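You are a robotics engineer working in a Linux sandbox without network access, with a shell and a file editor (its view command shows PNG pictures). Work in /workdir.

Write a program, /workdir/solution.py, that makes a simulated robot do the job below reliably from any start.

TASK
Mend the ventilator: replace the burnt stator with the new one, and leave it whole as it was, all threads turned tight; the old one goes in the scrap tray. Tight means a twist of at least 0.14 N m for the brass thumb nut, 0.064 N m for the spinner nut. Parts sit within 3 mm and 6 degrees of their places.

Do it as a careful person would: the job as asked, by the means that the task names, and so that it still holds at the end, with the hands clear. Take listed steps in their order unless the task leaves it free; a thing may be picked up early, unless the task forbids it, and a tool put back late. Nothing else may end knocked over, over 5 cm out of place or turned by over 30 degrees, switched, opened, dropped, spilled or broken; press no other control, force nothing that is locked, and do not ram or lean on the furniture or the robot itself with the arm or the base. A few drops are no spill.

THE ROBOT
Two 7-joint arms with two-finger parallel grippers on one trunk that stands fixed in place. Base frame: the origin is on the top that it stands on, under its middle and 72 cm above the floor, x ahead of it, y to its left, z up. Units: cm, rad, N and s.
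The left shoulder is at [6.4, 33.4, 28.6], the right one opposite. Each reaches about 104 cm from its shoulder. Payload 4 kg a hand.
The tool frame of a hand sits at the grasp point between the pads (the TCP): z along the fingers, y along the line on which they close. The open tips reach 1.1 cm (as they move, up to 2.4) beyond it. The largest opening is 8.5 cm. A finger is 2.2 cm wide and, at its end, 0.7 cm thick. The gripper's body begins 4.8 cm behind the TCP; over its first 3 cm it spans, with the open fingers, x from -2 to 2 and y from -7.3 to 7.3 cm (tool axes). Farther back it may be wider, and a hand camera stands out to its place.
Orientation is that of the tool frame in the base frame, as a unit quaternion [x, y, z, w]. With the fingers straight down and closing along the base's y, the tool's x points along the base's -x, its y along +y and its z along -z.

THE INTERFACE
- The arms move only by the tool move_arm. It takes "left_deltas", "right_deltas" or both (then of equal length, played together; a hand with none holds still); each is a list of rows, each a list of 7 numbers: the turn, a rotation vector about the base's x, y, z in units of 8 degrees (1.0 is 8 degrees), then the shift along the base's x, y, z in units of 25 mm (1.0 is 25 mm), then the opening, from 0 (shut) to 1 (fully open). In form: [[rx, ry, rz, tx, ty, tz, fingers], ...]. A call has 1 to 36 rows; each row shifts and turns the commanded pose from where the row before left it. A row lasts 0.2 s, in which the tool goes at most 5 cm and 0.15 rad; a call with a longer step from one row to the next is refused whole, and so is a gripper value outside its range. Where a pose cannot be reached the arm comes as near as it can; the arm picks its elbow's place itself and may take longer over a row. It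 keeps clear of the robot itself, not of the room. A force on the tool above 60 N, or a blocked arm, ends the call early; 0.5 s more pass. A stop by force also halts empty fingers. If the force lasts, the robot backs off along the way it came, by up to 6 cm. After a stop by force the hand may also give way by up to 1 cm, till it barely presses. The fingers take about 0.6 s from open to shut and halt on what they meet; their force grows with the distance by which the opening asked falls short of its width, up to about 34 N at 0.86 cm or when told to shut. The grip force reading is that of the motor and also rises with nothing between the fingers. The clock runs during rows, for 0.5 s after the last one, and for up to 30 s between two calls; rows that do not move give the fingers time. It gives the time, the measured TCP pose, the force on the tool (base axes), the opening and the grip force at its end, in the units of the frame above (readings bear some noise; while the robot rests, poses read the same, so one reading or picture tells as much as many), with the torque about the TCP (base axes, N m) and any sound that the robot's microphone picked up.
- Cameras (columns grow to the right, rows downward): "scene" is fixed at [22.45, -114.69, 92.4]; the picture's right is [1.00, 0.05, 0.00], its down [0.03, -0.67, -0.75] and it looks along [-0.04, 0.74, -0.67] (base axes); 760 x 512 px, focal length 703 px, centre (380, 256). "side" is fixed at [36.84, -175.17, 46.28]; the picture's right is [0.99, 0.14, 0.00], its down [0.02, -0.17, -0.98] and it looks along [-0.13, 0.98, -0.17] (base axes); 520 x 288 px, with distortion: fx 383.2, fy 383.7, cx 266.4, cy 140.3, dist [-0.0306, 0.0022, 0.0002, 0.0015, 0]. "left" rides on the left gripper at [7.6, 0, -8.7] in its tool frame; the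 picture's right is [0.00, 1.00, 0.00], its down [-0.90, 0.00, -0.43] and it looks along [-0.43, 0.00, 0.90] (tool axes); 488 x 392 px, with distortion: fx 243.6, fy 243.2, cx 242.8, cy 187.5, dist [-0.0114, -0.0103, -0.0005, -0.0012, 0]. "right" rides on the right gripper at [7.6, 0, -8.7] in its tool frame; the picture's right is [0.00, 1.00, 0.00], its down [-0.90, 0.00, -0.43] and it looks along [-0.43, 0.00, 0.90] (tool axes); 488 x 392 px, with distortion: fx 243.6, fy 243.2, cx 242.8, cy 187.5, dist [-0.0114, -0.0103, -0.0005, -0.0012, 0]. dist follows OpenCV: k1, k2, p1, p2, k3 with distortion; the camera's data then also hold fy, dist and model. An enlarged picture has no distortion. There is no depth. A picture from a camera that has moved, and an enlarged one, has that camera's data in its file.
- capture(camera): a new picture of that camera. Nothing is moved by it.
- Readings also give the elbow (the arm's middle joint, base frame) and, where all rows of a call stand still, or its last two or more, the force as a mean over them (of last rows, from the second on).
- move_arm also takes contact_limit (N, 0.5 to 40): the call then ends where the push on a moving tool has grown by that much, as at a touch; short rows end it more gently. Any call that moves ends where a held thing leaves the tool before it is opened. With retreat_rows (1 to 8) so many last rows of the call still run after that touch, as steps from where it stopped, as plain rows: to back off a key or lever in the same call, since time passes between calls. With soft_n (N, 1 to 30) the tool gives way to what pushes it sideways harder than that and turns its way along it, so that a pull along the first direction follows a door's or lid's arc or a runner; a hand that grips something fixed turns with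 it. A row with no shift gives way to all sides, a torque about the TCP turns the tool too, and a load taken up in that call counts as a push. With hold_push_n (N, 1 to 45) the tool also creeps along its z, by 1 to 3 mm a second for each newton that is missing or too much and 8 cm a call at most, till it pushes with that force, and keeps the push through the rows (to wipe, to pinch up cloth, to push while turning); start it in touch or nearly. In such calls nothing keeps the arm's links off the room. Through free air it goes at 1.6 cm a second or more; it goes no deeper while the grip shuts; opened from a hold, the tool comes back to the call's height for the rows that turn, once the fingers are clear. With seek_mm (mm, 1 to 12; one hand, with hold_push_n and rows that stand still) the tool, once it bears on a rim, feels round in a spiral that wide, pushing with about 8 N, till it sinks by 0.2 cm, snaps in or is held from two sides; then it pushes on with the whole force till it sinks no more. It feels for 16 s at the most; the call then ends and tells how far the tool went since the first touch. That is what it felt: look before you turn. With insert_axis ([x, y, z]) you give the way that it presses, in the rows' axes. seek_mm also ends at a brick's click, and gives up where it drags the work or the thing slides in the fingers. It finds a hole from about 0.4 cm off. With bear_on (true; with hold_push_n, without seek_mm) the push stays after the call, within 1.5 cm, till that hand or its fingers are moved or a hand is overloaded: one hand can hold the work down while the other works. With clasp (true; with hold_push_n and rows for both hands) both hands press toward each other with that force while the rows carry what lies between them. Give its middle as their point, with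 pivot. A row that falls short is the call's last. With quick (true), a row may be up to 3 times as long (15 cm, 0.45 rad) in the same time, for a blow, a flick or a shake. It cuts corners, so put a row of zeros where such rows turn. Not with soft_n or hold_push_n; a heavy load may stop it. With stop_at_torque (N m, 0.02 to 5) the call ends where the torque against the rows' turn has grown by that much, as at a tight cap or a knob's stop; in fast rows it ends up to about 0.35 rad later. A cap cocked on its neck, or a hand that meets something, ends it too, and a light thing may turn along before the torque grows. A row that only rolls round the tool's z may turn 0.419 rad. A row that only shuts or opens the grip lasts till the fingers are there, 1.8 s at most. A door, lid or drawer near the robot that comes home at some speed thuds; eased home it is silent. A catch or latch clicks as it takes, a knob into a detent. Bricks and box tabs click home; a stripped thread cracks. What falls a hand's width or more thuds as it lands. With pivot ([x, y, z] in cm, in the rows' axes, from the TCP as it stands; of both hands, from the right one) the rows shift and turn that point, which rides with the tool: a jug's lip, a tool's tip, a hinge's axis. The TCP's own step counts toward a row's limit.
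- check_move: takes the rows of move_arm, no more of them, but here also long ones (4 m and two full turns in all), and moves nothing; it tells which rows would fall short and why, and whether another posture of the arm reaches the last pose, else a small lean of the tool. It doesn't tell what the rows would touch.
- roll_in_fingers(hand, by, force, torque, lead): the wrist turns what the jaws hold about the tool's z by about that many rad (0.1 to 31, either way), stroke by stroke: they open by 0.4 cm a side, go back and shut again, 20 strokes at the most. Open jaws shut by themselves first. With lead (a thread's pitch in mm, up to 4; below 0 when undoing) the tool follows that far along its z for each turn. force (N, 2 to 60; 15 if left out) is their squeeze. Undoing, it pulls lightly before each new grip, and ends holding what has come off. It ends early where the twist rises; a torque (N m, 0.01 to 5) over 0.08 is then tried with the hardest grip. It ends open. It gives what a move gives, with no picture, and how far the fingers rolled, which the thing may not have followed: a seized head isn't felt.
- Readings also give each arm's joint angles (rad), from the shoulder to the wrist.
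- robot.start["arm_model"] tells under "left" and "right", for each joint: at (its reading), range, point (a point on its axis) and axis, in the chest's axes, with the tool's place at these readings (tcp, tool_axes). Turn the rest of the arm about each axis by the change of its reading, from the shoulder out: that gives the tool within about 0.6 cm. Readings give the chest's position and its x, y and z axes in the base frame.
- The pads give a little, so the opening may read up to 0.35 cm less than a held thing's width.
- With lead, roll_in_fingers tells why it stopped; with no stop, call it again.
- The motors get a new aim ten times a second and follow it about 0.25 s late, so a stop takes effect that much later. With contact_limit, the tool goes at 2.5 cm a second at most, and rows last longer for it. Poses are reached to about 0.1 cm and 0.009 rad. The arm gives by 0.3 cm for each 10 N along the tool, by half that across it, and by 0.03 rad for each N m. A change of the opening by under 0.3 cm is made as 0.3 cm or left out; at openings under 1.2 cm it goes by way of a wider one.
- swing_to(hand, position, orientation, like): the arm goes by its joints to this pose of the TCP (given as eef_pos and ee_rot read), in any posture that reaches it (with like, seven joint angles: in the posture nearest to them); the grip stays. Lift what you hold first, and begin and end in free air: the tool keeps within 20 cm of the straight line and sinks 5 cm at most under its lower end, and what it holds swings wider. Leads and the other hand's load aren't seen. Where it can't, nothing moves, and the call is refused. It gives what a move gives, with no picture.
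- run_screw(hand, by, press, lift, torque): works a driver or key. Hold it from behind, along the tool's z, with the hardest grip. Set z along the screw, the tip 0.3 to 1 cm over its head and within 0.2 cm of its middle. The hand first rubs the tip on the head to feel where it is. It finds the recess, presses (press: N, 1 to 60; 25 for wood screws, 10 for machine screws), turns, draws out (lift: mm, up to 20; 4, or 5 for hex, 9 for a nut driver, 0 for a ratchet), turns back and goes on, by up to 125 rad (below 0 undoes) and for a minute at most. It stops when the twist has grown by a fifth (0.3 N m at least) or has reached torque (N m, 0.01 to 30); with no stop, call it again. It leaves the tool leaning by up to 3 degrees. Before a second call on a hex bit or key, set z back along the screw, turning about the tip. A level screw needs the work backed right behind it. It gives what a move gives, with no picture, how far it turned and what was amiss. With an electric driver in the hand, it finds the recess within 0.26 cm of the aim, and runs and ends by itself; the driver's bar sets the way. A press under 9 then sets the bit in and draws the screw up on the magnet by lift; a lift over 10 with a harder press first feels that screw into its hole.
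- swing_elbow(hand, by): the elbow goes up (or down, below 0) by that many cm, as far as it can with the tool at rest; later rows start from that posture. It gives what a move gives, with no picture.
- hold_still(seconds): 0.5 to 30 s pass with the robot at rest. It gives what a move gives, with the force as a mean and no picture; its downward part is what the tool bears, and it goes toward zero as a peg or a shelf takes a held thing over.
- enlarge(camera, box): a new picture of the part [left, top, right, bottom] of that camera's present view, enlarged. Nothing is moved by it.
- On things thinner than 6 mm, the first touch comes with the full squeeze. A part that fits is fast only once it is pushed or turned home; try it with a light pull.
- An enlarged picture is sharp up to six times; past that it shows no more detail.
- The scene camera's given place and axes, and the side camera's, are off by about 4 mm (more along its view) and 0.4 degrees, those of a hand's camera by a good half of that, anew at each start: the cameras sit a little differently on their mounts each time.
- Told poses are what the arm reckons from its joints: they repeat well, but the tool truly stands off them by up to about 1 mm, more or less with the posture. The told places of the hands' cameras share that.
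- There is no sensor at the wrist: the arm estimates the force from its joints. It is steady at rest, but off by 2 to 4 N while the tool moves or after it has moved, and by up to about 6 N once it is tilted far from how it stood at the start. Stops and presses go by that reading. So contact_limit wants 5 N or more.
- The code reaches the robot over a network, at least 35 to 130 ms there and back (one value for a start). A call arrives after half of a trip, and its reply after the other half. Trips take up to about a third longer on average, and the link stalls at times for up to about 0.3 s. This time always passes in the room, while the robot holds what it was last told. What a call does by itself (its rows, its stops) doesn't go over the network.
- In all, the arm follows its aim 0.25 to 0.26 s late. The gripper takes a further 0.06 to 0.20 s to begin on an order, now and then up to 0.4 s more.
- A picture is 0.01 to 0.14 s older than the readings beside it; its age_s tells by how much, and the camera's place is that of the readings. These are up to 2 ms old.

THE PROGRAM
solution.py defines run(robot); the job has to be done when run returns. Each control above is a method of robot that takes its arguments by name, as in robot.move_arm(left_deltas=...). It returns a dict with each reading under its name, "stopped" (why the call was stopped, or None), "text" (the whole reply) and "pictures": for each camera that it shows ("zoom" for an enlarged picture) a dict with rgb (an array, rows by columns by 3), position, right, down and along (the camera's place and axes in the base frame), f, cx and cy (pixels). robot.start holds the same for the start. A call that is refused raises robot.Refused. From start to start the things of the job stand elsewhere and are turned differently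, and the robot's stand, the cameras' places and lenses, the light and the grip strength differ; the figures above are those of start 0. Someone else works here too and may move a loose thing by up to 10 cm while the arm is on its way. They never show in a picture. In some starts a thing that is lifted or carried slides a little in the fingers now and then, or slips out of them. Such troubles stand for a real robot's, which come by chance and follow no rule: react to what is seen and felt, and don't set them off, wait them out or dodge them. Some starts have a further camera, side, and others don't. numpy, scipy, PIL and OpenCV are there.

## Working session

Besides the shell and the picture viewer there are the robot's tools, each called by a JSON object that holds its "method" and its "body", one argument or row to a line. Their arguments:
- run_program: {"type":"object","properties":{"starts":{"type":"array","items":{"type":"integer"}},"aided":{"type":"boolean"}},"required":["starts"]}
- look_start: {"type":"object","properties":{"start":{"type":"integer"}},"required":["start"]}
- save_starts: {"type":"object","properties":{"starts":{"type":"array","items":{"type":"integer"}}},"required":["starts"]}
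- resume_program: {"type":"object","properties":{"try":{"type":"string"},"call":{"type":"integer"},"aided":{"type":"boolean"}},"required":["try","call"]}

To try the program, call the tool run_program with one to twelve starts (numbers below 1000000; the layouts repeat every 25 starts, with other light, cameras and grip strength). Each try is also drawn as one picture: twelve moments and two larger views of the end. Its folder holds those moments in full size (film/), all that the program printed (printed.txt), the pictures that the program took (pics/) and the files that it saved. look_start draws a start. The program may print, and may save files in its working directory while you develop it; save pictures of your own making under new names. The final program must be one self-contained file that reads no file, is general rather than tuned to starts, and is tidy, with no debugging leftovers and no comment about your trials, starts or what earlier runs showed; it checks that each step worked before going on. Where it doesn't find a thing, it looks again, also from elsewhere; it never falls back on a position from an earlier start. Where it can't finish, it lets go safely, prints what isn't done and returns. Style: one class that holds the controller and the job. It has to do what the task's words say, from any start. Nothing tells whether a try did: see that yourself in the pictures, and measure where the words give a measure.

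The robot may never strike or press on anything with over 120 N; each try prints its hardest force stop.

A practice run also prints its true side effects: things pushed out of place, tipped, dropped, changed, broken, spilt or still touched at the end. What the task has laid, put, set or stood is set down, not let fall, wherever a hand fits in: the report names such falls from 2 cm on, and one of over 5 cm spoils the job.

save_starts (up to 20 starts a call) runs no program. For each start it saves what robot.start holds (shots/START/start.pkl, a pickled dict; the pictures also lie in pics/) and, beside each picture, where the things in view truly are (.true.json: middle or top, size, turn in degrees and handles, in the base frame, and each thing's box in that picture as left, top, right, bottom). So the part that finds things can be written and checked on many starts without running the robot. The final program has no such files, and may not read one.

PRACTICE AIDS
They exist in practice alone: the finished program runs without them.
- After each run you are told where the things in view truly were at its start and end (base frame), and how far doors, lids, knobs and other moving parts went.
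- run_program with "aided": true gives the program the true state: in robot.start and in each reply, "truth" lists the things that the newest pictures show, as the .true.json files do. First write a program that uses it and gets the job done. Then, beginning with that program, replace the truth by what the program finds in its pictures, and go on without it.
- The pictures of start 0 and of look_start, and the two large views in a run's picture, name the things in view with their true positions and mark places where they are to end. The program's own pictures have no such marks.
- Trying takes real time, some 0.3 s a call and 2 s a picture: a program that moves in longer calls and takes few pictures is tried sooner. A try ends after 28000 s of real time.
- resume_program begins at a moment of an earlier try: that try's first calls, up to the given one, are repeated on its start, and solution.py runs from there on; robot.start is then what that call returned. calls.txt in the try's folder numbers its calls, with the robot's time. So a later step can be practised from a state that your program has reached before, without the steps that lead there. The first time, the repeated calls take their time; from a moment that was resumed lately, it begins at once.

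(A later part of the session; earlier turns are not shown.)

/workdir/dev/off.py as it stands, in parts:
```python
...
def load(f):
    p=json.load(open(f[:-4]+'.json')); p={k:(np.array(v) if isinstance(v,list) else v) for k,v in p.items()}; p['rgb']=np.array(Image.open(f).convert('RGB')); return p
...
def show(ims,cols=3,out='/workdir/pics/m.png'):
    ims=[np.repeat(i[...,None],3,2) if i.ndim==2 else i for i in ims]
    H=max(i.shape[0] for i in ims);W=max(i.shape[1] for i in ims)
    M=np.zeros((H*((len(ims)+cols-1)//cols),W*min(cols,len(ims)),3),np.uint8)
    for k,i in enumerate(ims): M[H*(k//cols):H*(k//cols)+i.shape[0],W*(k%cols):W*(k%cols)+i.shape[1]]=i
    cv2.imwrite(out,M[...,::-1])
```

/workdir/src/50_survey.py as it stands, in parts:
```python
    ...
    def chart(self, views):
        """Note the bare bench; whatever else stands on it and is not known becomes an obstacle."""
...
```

```bash
cd /workdir && cat dev/off.py dev/mont.py dev/sub.py dev/lg.sh; ls -la runs/021_start*/; cd dev; python3 - <<'E'
import pickle
for k in (0,1,3,9):
    R=pickle.load(open(f'../runs/021_start{k}/records.pkl','rb'))
    print(k,len(R))
    print(' | '.join('%d %s %s %s'%(i,r['fn'],r['name'],r['hand'][0]) for i,r in enumerate(R)))
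r=R[30]; print(r['truth'])
print({k:v for k,v in r['picture'].items() if k!='rgb'})
E
```

```text
"offline access to the program's class"
import glob,json,pickle,types,numpy as np,cv2,sys,os
from PIL import Image
src=''.join(open(f).read() for f in sorted(glob.glob('/workdir/src/*.py')))
mod=types.ModuleType('sol'); exec(compile(src,'sol','exec'),mod.__dict__); Mender=mod.Mender
class Bot:
    class Refused(Exception): pass
    def __init__(s,k): s.start=pickle.load(open('/workdir/shots/%d/start.pkl'%k,'rb'))
def load(f):
    p=json.load(open(f[:-4]+'.json')); p={k:(np.array(v) if isinstance(v,list) else v) for k,v in p.items()}; p['rgb']=np.array(Image.open(f).convert('RGB')); return p
def truth(k):
    out={}
    for f in glob.glob('/workdir/shots/%d/pics/*.true.json'%k):
        for t in json.load(open(f))['things']: out[t['name']]=t
    return out
def show(ims,cols=3,out='/workdir/pics/m.png'):
    ims=[np.repeat(i[...,None],3,2) if i.ndim==2 else i for i in ims]
    H=max(i.shape[0] for i in ims);W=max(i.shape[1] for i in ims)
    M=np.zeros((H*((len(ims)+cols-1)//cols),W*min(cols,len(ims)),3),np.uint8)
    for k,i in enumerate(ims): M[H*(k//cols):H*(k//cols)+i.shape[0],W*(k%cols):W*(k%cols)+i.shape[1]]=i
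    cv2.imwrite(out,M[...,::-1])
import sys
from PIL import Image, ImageDraw
import glob,os
def mont(files,cols=3,out='/workdir/pics/m.png',w=None):
    ims=[Image.open(f).convert('RGB') for f in files]
    if w: ims=[i.resize((w,int(i.height*w/i.width)),Image.LANCZOS) for i in ims]
    W=max(i.width for i in ims);H=max(i.height for i in ims)
    M=Image.new('RGB',(W*min(cols,len(ims)),H*((len(ims)+cols-1)//cols)))
    for k,i in enumerate(ims):
        ImageDraw.Draw(i).text((3,3),os.path.basename(files[k])[:-4],fill=(255,0,255))
        M.paste(i,(W*(k%cols),H*(k//cols)))
    M.save(out)
if __name__=='__main__':
    a=sys.argv[1:]
    cols=int(a[0]); w=int(a[1]) or None
    mont(a[2:],cols,w=w)
def sub(f,a,b,n=1):
    f=f if '/' in f else __import__('glob').glob('/workdir/src/%s*.py'%f)[0]
    s=open(f).read(); assert s.count(a)>=1,(f,a)
    assert n==0 or s.count(a)==n,('count',s.count(a),a)
    open(f,'w').write(s.replace(a,b))
# lg.sh run from to
awk -v a=$2 -v b=$3 '($1!="#" && $1>=a && $1<=b){p=1} ($1!="#" && $1>b){exit} p' /workdir/runs/$1/log.txt | grep -v "check_move {[^}]*} *$\|#    ! " | sed -E "s/\"(left|right) joints allow[^\"]*\",? ?//; s/_deltas//; s/'//g; s/, /,/g; s/\[\]$//; s/the force on the tool changed by as much as was asked.*/CONTACT/" | cut -c1-${4:-300}
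runs/021_start0/:
total 18672
drwxr-xr-x  2 agent agent     4096 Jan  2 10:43 .
drwxr-xr-x 29 agent agent     4096 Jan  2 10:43 ..
-rw-r--r--  1 agent agent    13866 Jan  1  1970 calls.txt
-rw-r--r--  1 agent agent    58149 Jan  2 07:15 chart.pkl
-rw-r--r--  1 agent agent  1538209 Jan  1  1970 film.png
-rw-r--r--  1 agent agent   143529 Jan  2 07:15 log.txt
-rw-r--r--  1 agent agent    44397 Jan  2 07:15 printed.txt
-rw-r--r--  1 agent agent 17226657 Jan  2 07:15 records.pkl
-rw-r--r--  1 agent agent    72585 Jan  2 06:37 solution.py

runs/021_start1/:
total 21456
drwxr-xr-x  2 agent agent     4096 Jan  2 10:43 .
drwxr-xr-x 29 agent agent     4096 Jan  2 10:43 ..
-rw-r--r--  1 agent agent    15074 Jan  1  1970 calls.txt
-rw-r--r--  1 agent agent    57637 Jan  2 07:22 chart.pkl
-rw-r--r--  1 agent agent  1534145 Jan  1  1970 film.png
-rw-r--r--  1 agent agent   159379 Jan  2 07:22 log.txt
-rw-r--r--  1 agent agent    48385 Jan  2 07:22 printed.txt
-rw-r--r--  1 agent agent 20065747 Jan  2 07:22 records.pkl
-rw-r--r--  1 agent agent    72585 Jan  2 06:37 solution.py

runs/021_start3/:
total 21868
drwxr-xr-x  2 agent agent     4096 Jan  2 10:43 .
drwxr-xr-x 29 agent agent     4096 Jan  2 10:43 ..
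-rw-r--r--  1 agent agent    15861 Jan  1  1970 calls.txt
-rw-r--r--  1 agent agent    57637 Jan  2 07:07 chart.pkl
-rw-r--r--  1 agent agent  1389337 Jan  1  1970 film.png
-rw-r--r--  1 agent agent   151618 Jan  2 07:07 log.txt
-rw-r--r--  1 agent agent    45540 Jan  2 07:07 printed.txt
-rw-r--r--  1 agent agent 20634697 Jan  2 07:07 records.pkl
-rw-r--r--  1 agent agent    72585 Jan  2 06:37 solution.py

runs/021_start9/:
total 19200
drwxr-xr-x  2 agent agent     4096 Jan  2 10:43 .
drwxr-xr-x 29 agent agent     4096 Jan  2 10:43 ..
-rw-r--r--  1 agent agent    16780 Jan  1  1970 calls.txt
-rw-r--r--  1 agent agent    58181 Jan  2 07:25 chart.pkl
-rw-r--r--  1 agent agent  1593218 Jan  1  1970 film.png
-rw-r--r--  1 agent agent   177834 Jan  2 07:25 log.txt
-rw-r--r--  1 agent agent    53710 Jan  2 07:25 printed.txt
-rw-r--r--  1 agent agent 17662473 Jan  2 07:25 records.pkl
-rw-r--r--  1 agent agent    72585 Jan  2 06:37 solution.py
0 72
0 snap None l | 1 snap None l | 2 snap None l | 3 snap None l | 4 snap None r | 5 snap None r | 6 snap None r | 7 snap None r | 8 snap None l | 9 snap None l | 10 snap None l | 11 snap None l | 12 snap None r | 13 snap None r | 14 snap None r | 15 snap None l | 16 snap None l | 17 snap None l | 18 inspect spinner l | 19 snap None l | 20 inspect spinner l | 21 inspect spinner l | 22 inspect impeller l | 23 hub impeller l | 24 inspect impeller l | 25 hub impeller l | 26 inspect collar l | 27 inspect collar l | 28 inspect first nut l | 29 inspect first nut l | 30 inspect first nut l | 31 inspect second nut l | 32 inspect second nut l | 33 inspect second nut l | 34 inspect shell l | 35 inspect shell l | 36 inspect burnt stator r | 37 tray tray r | 38 inspect burnt stator r | 39 tray tray r | 40 seat new stator r | 41 inspect new stator r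 | 42 held new stator r | 43 inspect new stator r | 44 seat shell l | 45 inspect shell l | 46 held shell l | 47 inspect shell l | 48 seat second nut l | 49 inspect second nut l | 50 held second nut l | 51 inspect second nut l | 52 inspect second nut l | 53 seat first nut l | 54 inspect first nut l | 55 held first nut l | 56 inspect first nut l | 57 inspect first nut l | 58 seat collar l | 59 inspect collar l | 60 held collar l | 61 inspect collar l | 62 seat impeller l | 63 inspect impeller l | 64 hub impeller l | 65 held impeller l | 66 inspect impeller l | 67 hub impeller l | 68 seat spinner l | 69 inspect spinner l | 70 held spinner l | 71 inspect spinner l
1 74
0 snap None l | 1 snap None l | 2 snap None l | 3 snap None l | 4 snap None r | 5 snap None r | 6 snap None r | 7 snap None r | 8 snap None l | 9 snap None l | 10 snap None l | 11 snap None l | 12 snap None r | 13 snap None r | 14 snap None r | 15 snap None l | 16 snap None l | 17 snap None l | 18 inspect spinner l | 19 snap None l | 20 inspect spinner l | 21 inspect spinner l | 22 inspect impeller l | 23 hub impeller l | 24 inspect impeller l | 25 hub impeller l | 26 inspect collar l | 27 inspect collar l | 28 inspect first nut l | 29 inspect first nut l | 30 inspect first nut l | 31 inspect second nut l | 32 inspect second nut l | 33 inspect second nut l | 34 inspect shell l | 35 inspect shell l | 36 inspect burnt stator r | 37 tray tray r | 38 inspect burnt stator r | 39 tray tray r | 40 seat new stator r | 41 inspect new stator r | 42 held new stator r | 43 inspect new stator r | 44 seat shell l | 45 inspect shell l | 46 held shell l | 47 inspect shell l | 48 seat second nut l | 49 inspect second nut l | 50 held second nut l | 51 inspect second nut l | 52 inspect second nut l | 53 seat first nut l | 54 inspect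 first nut l | 55 held first nut l | 56 inspect first nut l | 57 inspect first nut l | 58 seat collar l | 59 inspect collar l | 60 held collar l | 61 inspect collar l | 62 seat impeller l | 63 inspect impeller l | 64 hub impeller l | 65 held impeller l | 66 inspect impeller l | 67 hub impeller l | 68 seat spinner l | 69 inspect spinner l | 70 held spinner l | 71 inspect spinner l | 72 inspect spinner l | 73 snap None l
3 70
0 snap None l | 1 snap None l | 2 snap None l | 3 snap None l | 4 snap None r | 5 snap None r | 6 snap None r | 7 snap None r | 8 snap None r | 9 snap None r | 10 snap None r | 11 snap None r | 12 snap None l | 13 snap None l | 14 snap None l | 15 snap None r | 16 snap None r | 17 snap None r | 18 inspect spinner r | 19 snap None r | 20 inspect spinner r | 21 inspect spinner r | 22 inspect impeller r | 23 hub impeller r | 24 inspect impeller r | 25 hub impeller r | 26 inspect collar r | 27 inspect collar r | 28 inspect first nut r | 29 inspect first nut r | 30 inspect first nut r | 31 inspect second nut r | 32 inspect second nut r | 33 inspect second nut r | 34 inspect shell r | 35 inspect shell r | 36 inspect burnt stator l | 37 tray tray l | 38 inspect burnt stator l | 39 tray tray l | 40 inspect new stator r | 41 inspect new stator r | 42 seat new stator l | 43 inspect new stator l | 44 snap None r | 45 snap None r | 46 inspect new stator l | 47 snap None r | 48 snap None r | 49 inspect new stator l | 50 snap None r | 51 snap None r | 52 inspect new stator l | 53 snap None r | 54 snap None r | 55 inspect new stator l | 56 snap None r | 57 snap None r | 58 inspect new stator l | 59 snap None r | 60 snap None r | 61 inspect new stator l | 62 snap None r | 63 snap None r | 64 inspect new stator l | 65 snap None r | 66 snap None r | 67 inspect new stator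 l | 68 snap None r | 69 snap None r
9 76
0 snap None l | 1 snap None l | 2 snap None l | 3 snap None l | 4 snap None r | 5 snap None r | 6 snap None r | 7 snap None r | 8 snap None l | 9 snap None l | 10 snap None l | 11 snap None l | 12 snap None r | 13 snap None r | 14 snap None r | 15 snap None l | 16 snap None l | 17 snap None l | 18 inspect spinner l | 19 snap None l | 20 inspect spinner l | 21 inspect spinner l | 22 inspect impeller l | 23 hub impeller l | 24 inspect impeller l | 25 hub impeller l | 26 inspect collar l | 27 inspect collar l | 28 inspect first nut l | 29 inspect first nut l | 30 inspect first nut l | 31 inspect second nut l | 32 inspect second nut l | 33 inspect second nut l | 34 inspect shell l | 35 inspect shell l | 36 inspect burnt stator r | 37 inspect burnt stator r | 38 inspect burnt stator r | 39 tray tray r | 40 inspect burnt stator r | 41 tray tray r | 42 seat new stator r | 43 inspect new stator r | 44 held new stator r | 45 inspect new stator r | 46 seat shell l | 47 inspect shell l | 48 held shell l | 49 inspect shell l | 50 seat second nut l | 51 inspect second nut l | 52 held second nut l | 53 inspect second nut l | 54 inspect second nut l | 55 seat first nut l | 56 inspect first nut l | 57 held first nut l | 58 inspect first nut l | 59 inspect first nut l | 60 seat collar l | 61 inspect collar l | 62 held collar l | 63 inspect collar l | 64 seat impeller l | 65 inspect impeller l | 66 hub impeller l | 67 held impeller l | 68 inspect impeller l | 69 hub impeller l | 70 seat spinner l | 71 inspect spinner l | 72 held spinner l | 73 inspect spinner l | 74 inspect spinner l | 75 snap None l
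[{'name': 'rear motor shell', 'centre': [9.2, -15.0, 5.0], 'size': [7.4, 7.4, 7.6], 'yaw': 90.0, 'tilt': 0, 'foot_top_z': [1.2, 8.8]}, {'name': 'new stator', 'centre': [-6.2, -40.8, 2.2], 'size': [7.4, 7.4, 4.3], 'yaw': 127.0, 'tilt': 0, 'foot_top_z': [0.0, 4.3]}, {'name': 'cage rotor', 'centre': [9.2, -15.0, 7.6], 'size': [4.3, 4.3, 12.4], 'yaw': 119.0, 'tilt': 0, 'foot_top_z': [1.4, 13.8]}, {'name': 'front motor shell', 'centre': [9.2, -15.0, 7.0], 'size': [7.4, 7.4, 3.6], 'yaw': 90.0, 'tilt': 0, 'foot_top_z': [5.2, 8.8]}, {'name': 'fan impeller', 'centre': [22.8, -32.0, 1.7], 'size': [17.9, 18.0, 3.4], 'yaw': 101.0, 'tilt': 0, 'foot_top_z': [0.0, 3.4]}, {'name': 'dust collar', 'centre': [22.5, -13.0, 0.7], 'size': [2.1, 2.1, 1.4], 'yaw': 90.0, 'tilt': 0, 'foot_top_z': [0.0, 1.4]}, {'name': 'brass thumb nut', 'centre': [16.5, -1.1, 0.9], 'size': [2.2, 2.2, 1.8], 'yaw': -91.0, 'tilt': 0, 'foot_top_z': [0.0, 1.8]}, {'name': 'brass thumb nut', 'centre': [6.3, -12.1, 8.3], 'size': [2.2, 2.2, 1.8], 'yaw': 91.0, 'tilt': 0, 'foot_top_z': [7.4, 9.2]}, {'name': 'spinner nut', 'centre': [22.5, -5.6, 1.2], 'size': [3.2, 3.2, 2.3], 'yaw': 7.0, 'tilt': 0, 'foot_top_z': [0.0, 2.3]}, {'name': 'burnt stator', 'centre': [9.2, -15.0, 4.3], 'size': [7.4, 7.4, 4.3], 'yaw': 90.0, 'tilt': 0, 'foot_top_z': [2.2, 6.5]}, {'name': 'scrap tray', 'top': [10.7, 14.0, 0.4], 'size': [12.4, 12.4], 'yaw': -90.0}, {'name': 'scrap tray', 'centre': [10.7, 14.0, 1.3], 'size': [14.0, 14.0, 2.5], 'yaw': 90.0, 'tilt': 0, 'foot_top_z': [0.0, 2.5]}, {'name': 'leaflet', 'centre': [-23.0, -2.4, 13.3], 'size': [42.0, 19.3, 26.5], 'yaw': 92.0, 'tilt': 0, 'foot_top_z': [0.0, 26.5]}]
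{'position': array([21.9 , -6.42, 22.67]), 'right': array([-0.7131, -0.7011,  0.0033]), 'down': array([-0.6317,  0.6444,  0.4309]), 'along': array([-0.3042,  0.3052, -0.9024]), 'f': 1440.8, 'cx': 251.1, 'cy': 364.8, 'age_s': 0.029}
```

```bash
cd /workdir/dev && cat > ds.py <<'E'
"the recorded pictures"
import pickle,cv2,numpy as np,glob
from off import *
_c={}
def recs(run):
    run=run if isinstance(run,str) else '021_start%d'%run
    if run not in _c:
        R=pickle.load(open(f'/workdir/runs/{run}/records.pkl','rb'))
        for i,r in enumerate(R): r['picture']['rgb']=cv2.imdecode(r['picture']['rgb'],1); r['i']=i; r['run']=run
        _c[run]=R
    return _c[run]
def lab(im,t,w=None):
    im=np.ascontiguousarray(im).copy()
    if w: im=cv2.resize(im,(w,int(im.shape[0]*w/im.shape[1])),interpolation=cv2.INTER_AREA)
    cv2.putText(im,t,(3,12),0,0.42,(255,0,255),1); return im
def sheet(run,idx,cols=5,w=380):
    R=recs(run); show([lab(R[i]['picture']['rgb'],'%d %s %s'%(i,R[i]['fn'],R[i]['name']),w) for i in idx],cols)
E
python3 -c "
from ds import *
sheet(1,range(0,20))"
```

```text
(no output)
```

View /workdir/pics/m.png

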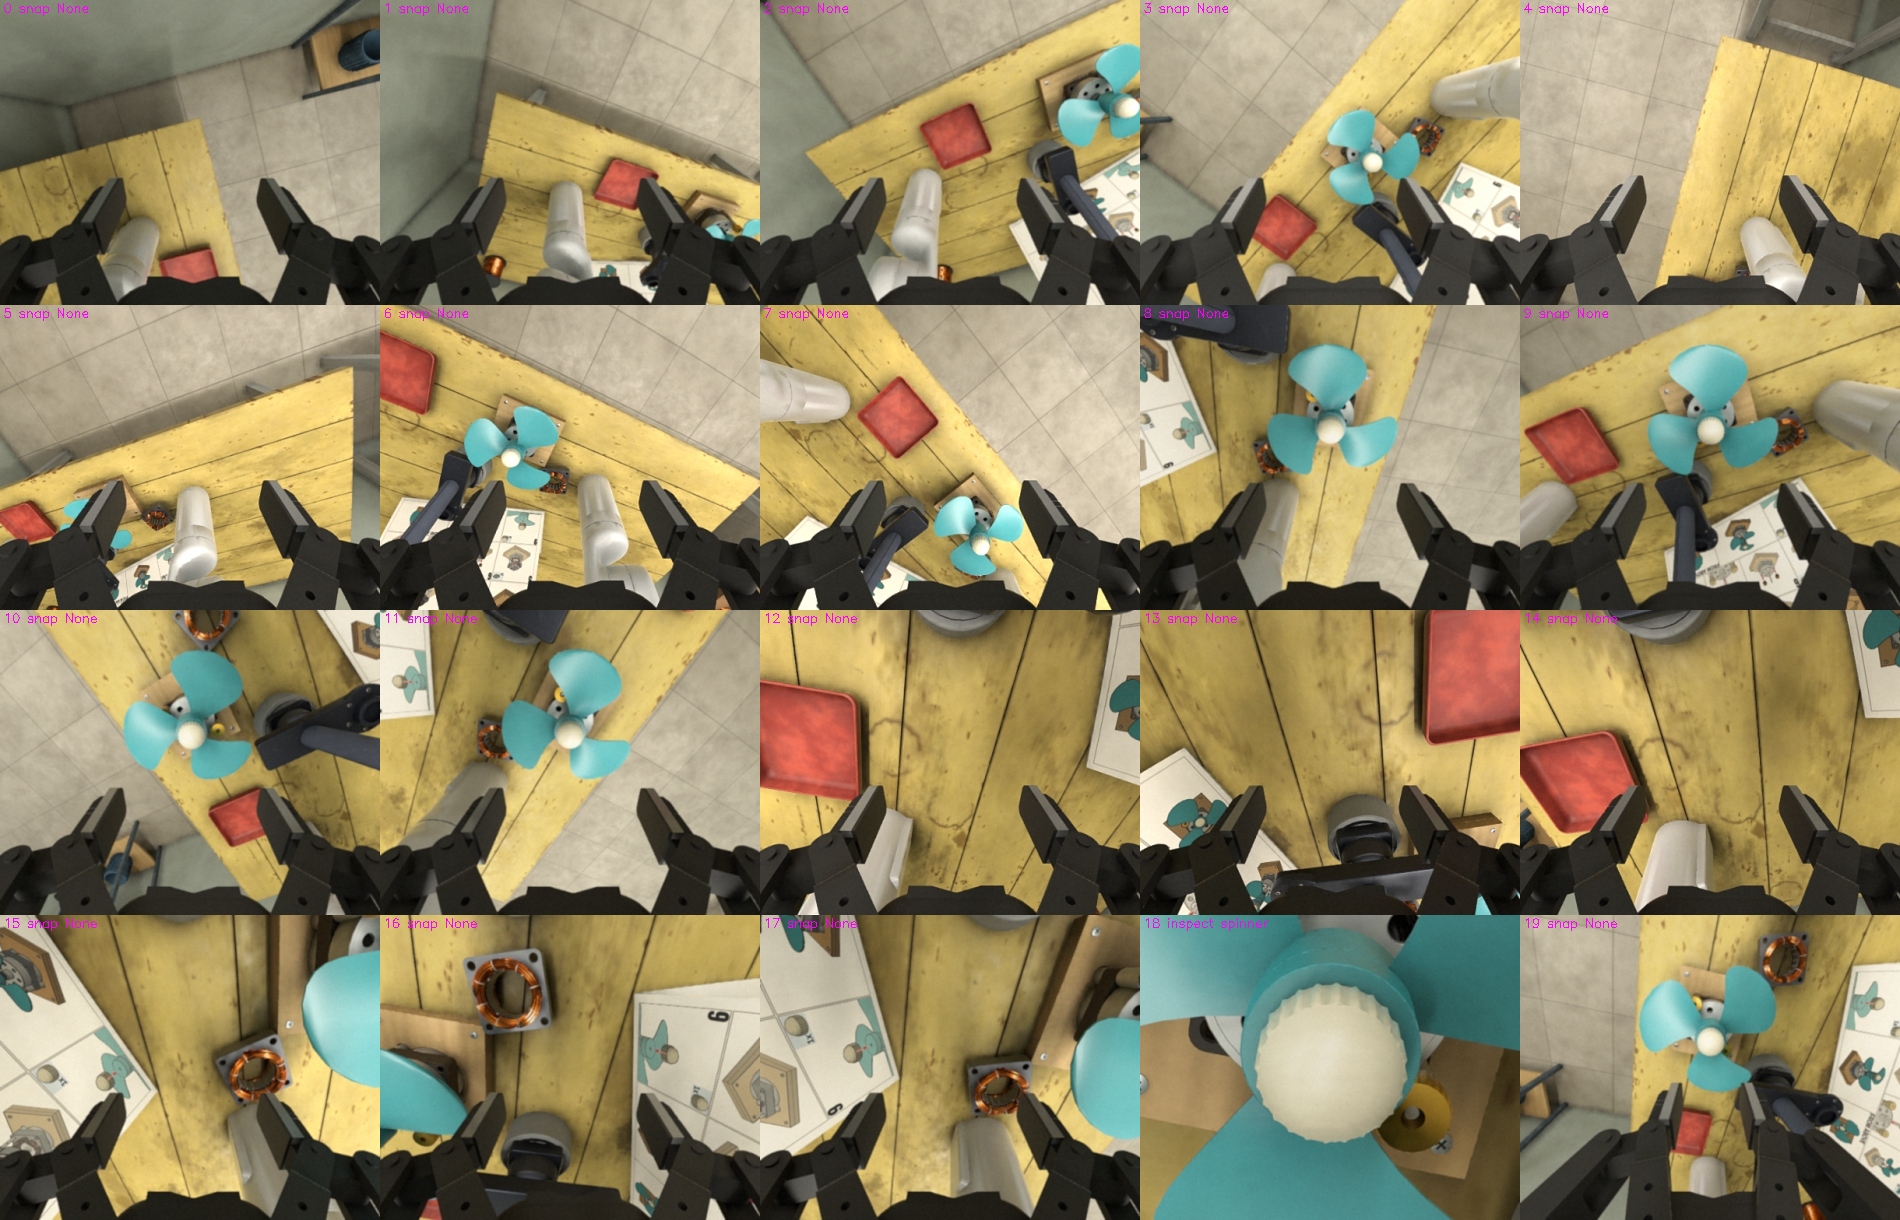

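```bash
cd /workdir/dev && python3 -c "
from ds import *
sheet(1,range(20,45))"; cp ../pics/m.png ../pics/m1.png;  python3 -c "
from ds import *
sheet(1,range(45,74),6,320)"
```

```text
(no output)
```

View /workdir/pics/m1.png

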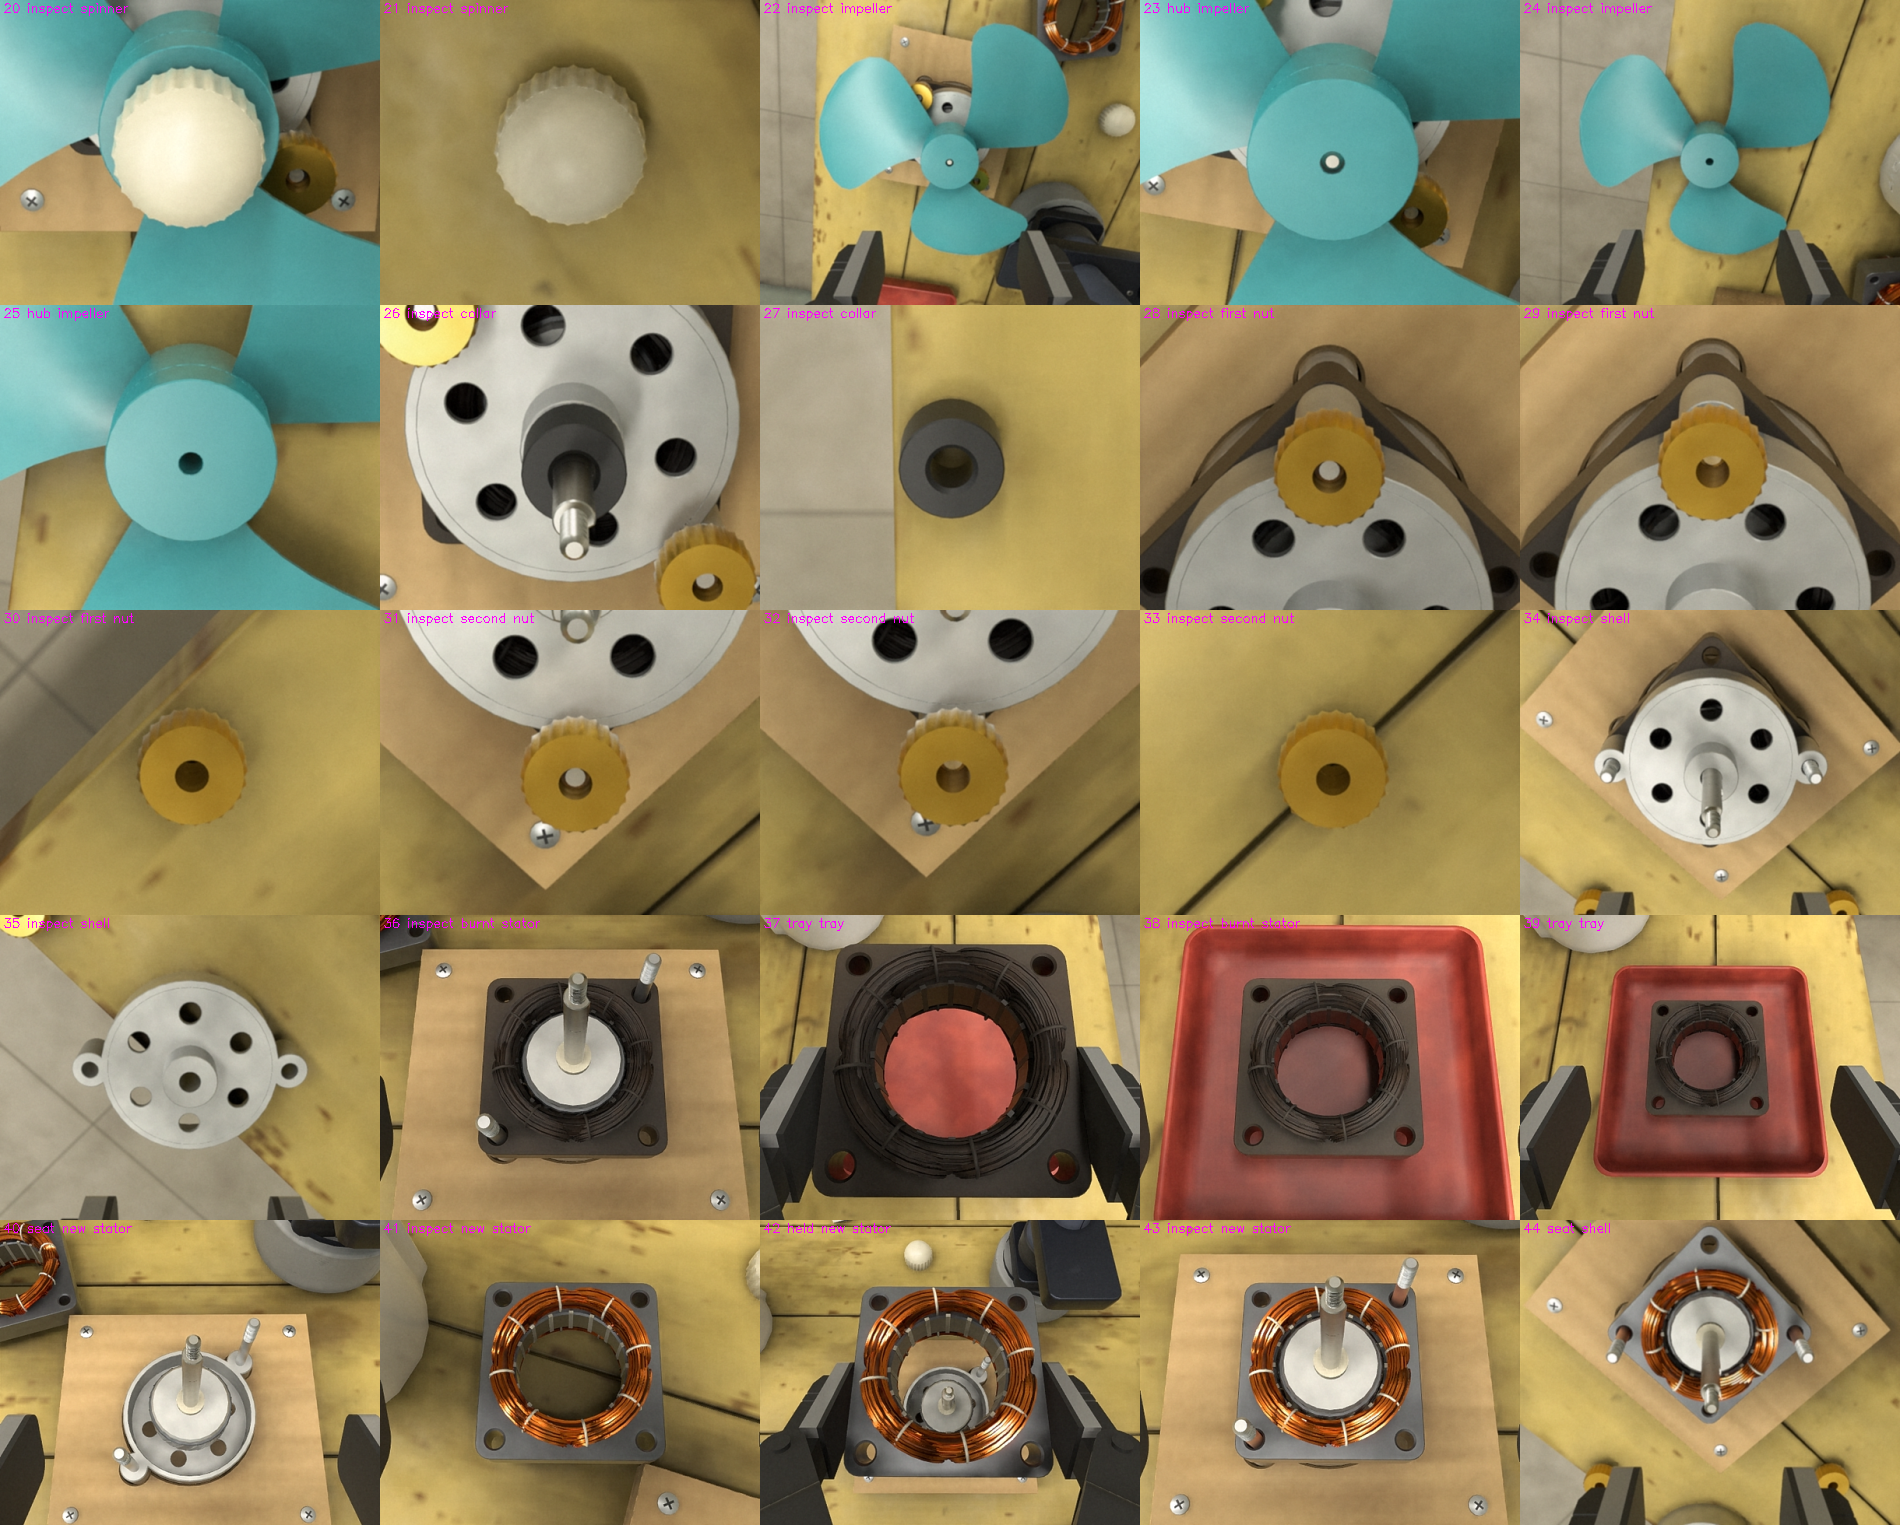

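View /workdir/pics/m.png

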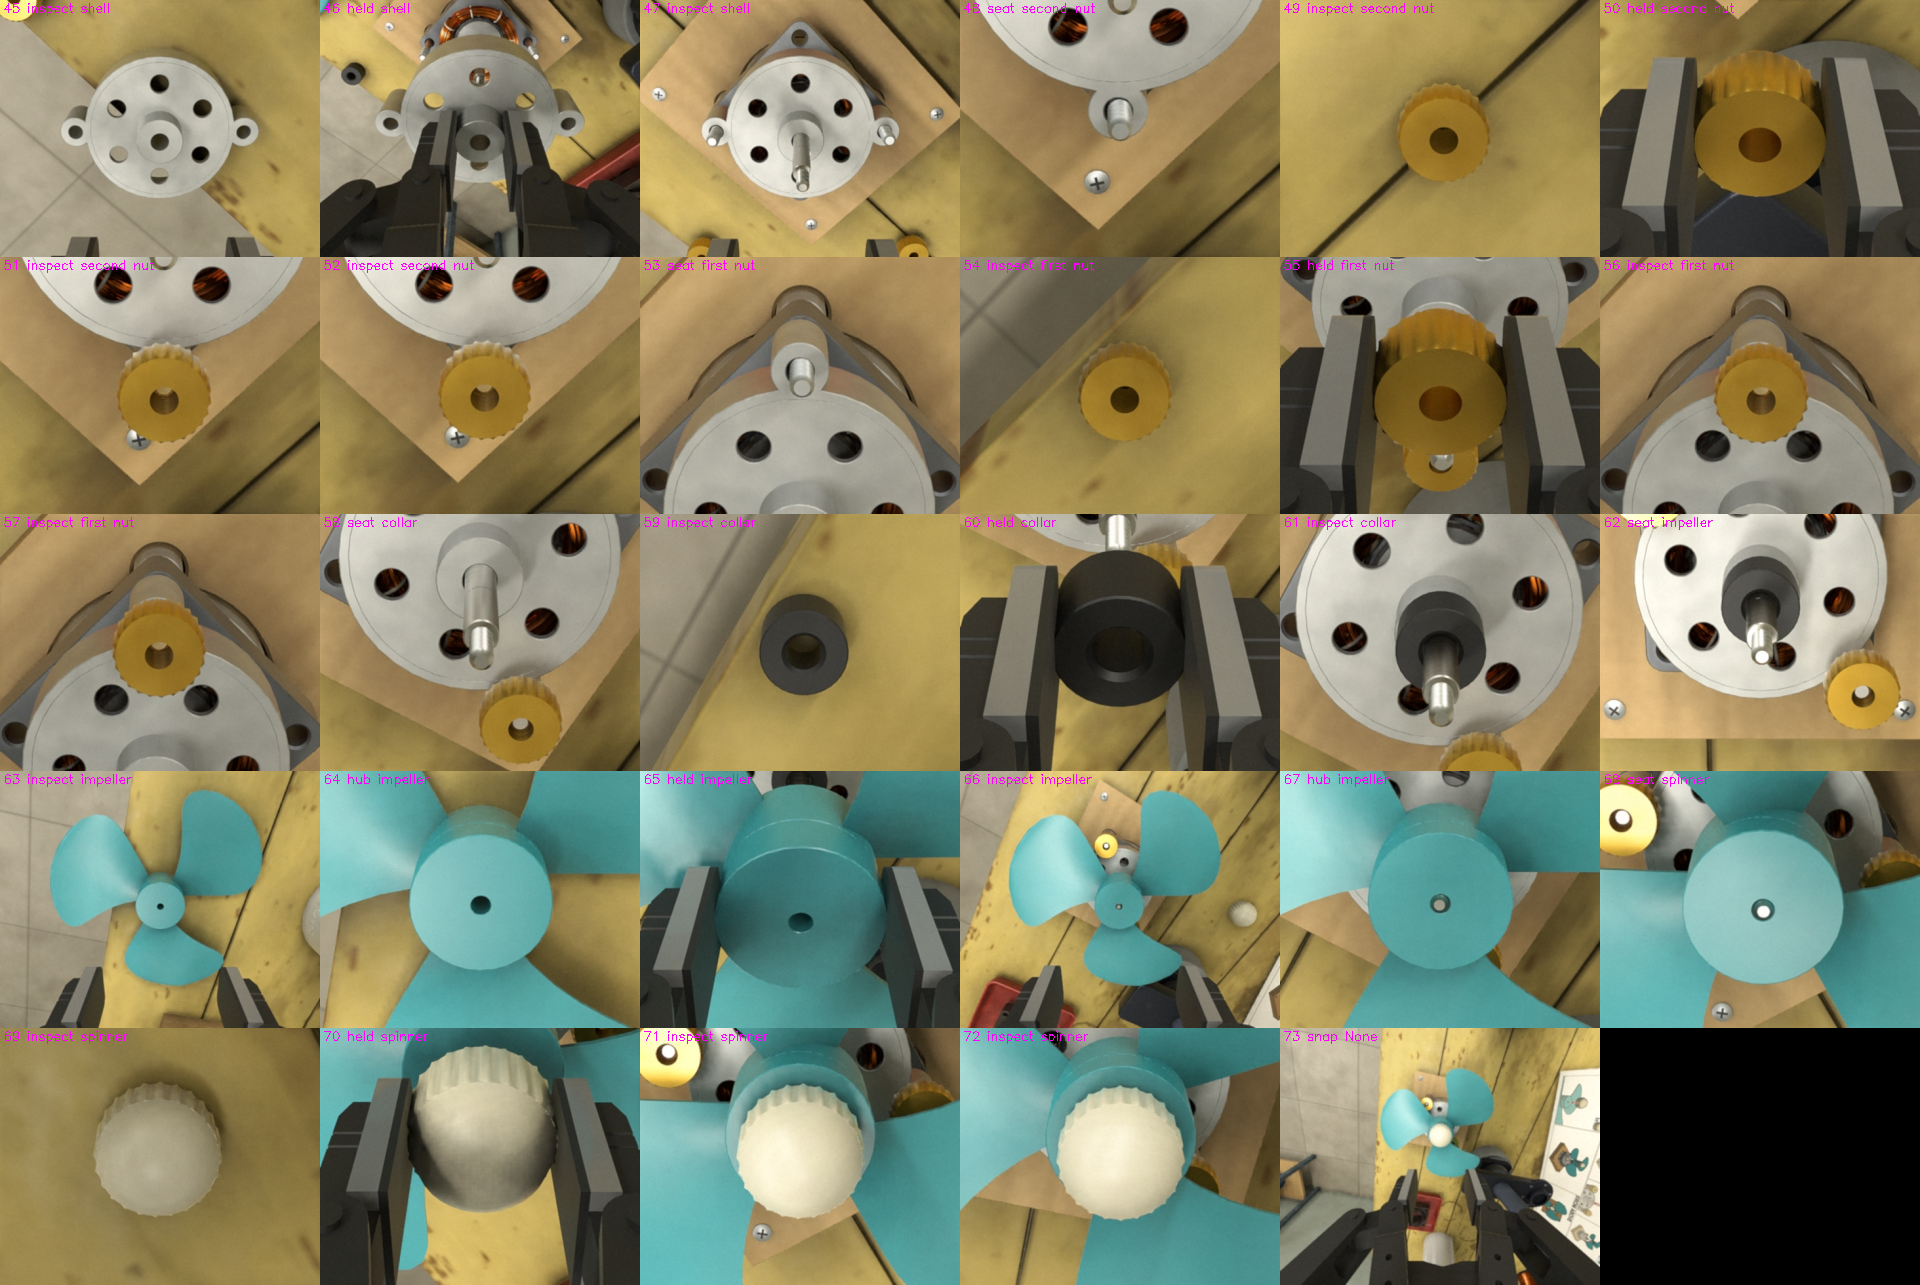

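```bash
cd /workdir/dev && python3 - <<'E'
from ds import *
ims=[]
for k in (0,1,3,9):
    c=pickle.load(open(f'../runs/021_start{k}/chart.pkl','rb'))
    im=np.repeat(c['bare'][...,None],3,2).astype(np.uint8)*160
    for x,y,r,t in c['columns']: cv2.circle(im,(int((y+85)*2),int((x+30)*2)),2,(255,0,0),-1)
    b=c['things']['base'][0]; cv2.circle(im,(int((b[1]+85)*2),int((b[0]+30)*2)),4,(0,255,0),-1)
    im[int((b[0]+14+30)*2),::4]=(0,255,255)
    ims.append(cv2.resize(im,None,fx=2.5,fy=2.5,interpolation=0))
show(ims,2,'/workdir/pics/m1.png')
a=[]
for k in (0,3,9):
    R=recs(k)
    a+=[lab(R[i]['picture']['rgb'],'%d/%d %s %s'%(k,i,R[i]['fn'],R[i]['name']),310) for i in ((18,21,27,28,30,35,36,41) if k!=9 else (18,21,27,28,30,35,36,43))]
R=recs(3);a+=[lab(R[i]['picture']['rgb'],'3/%d %s %s'%(i,R[i]['fn'],R[i]['name']),310) for i in (40,42,43,44,45,46)]
show(a,6)
E
```

```text
(no output)
```

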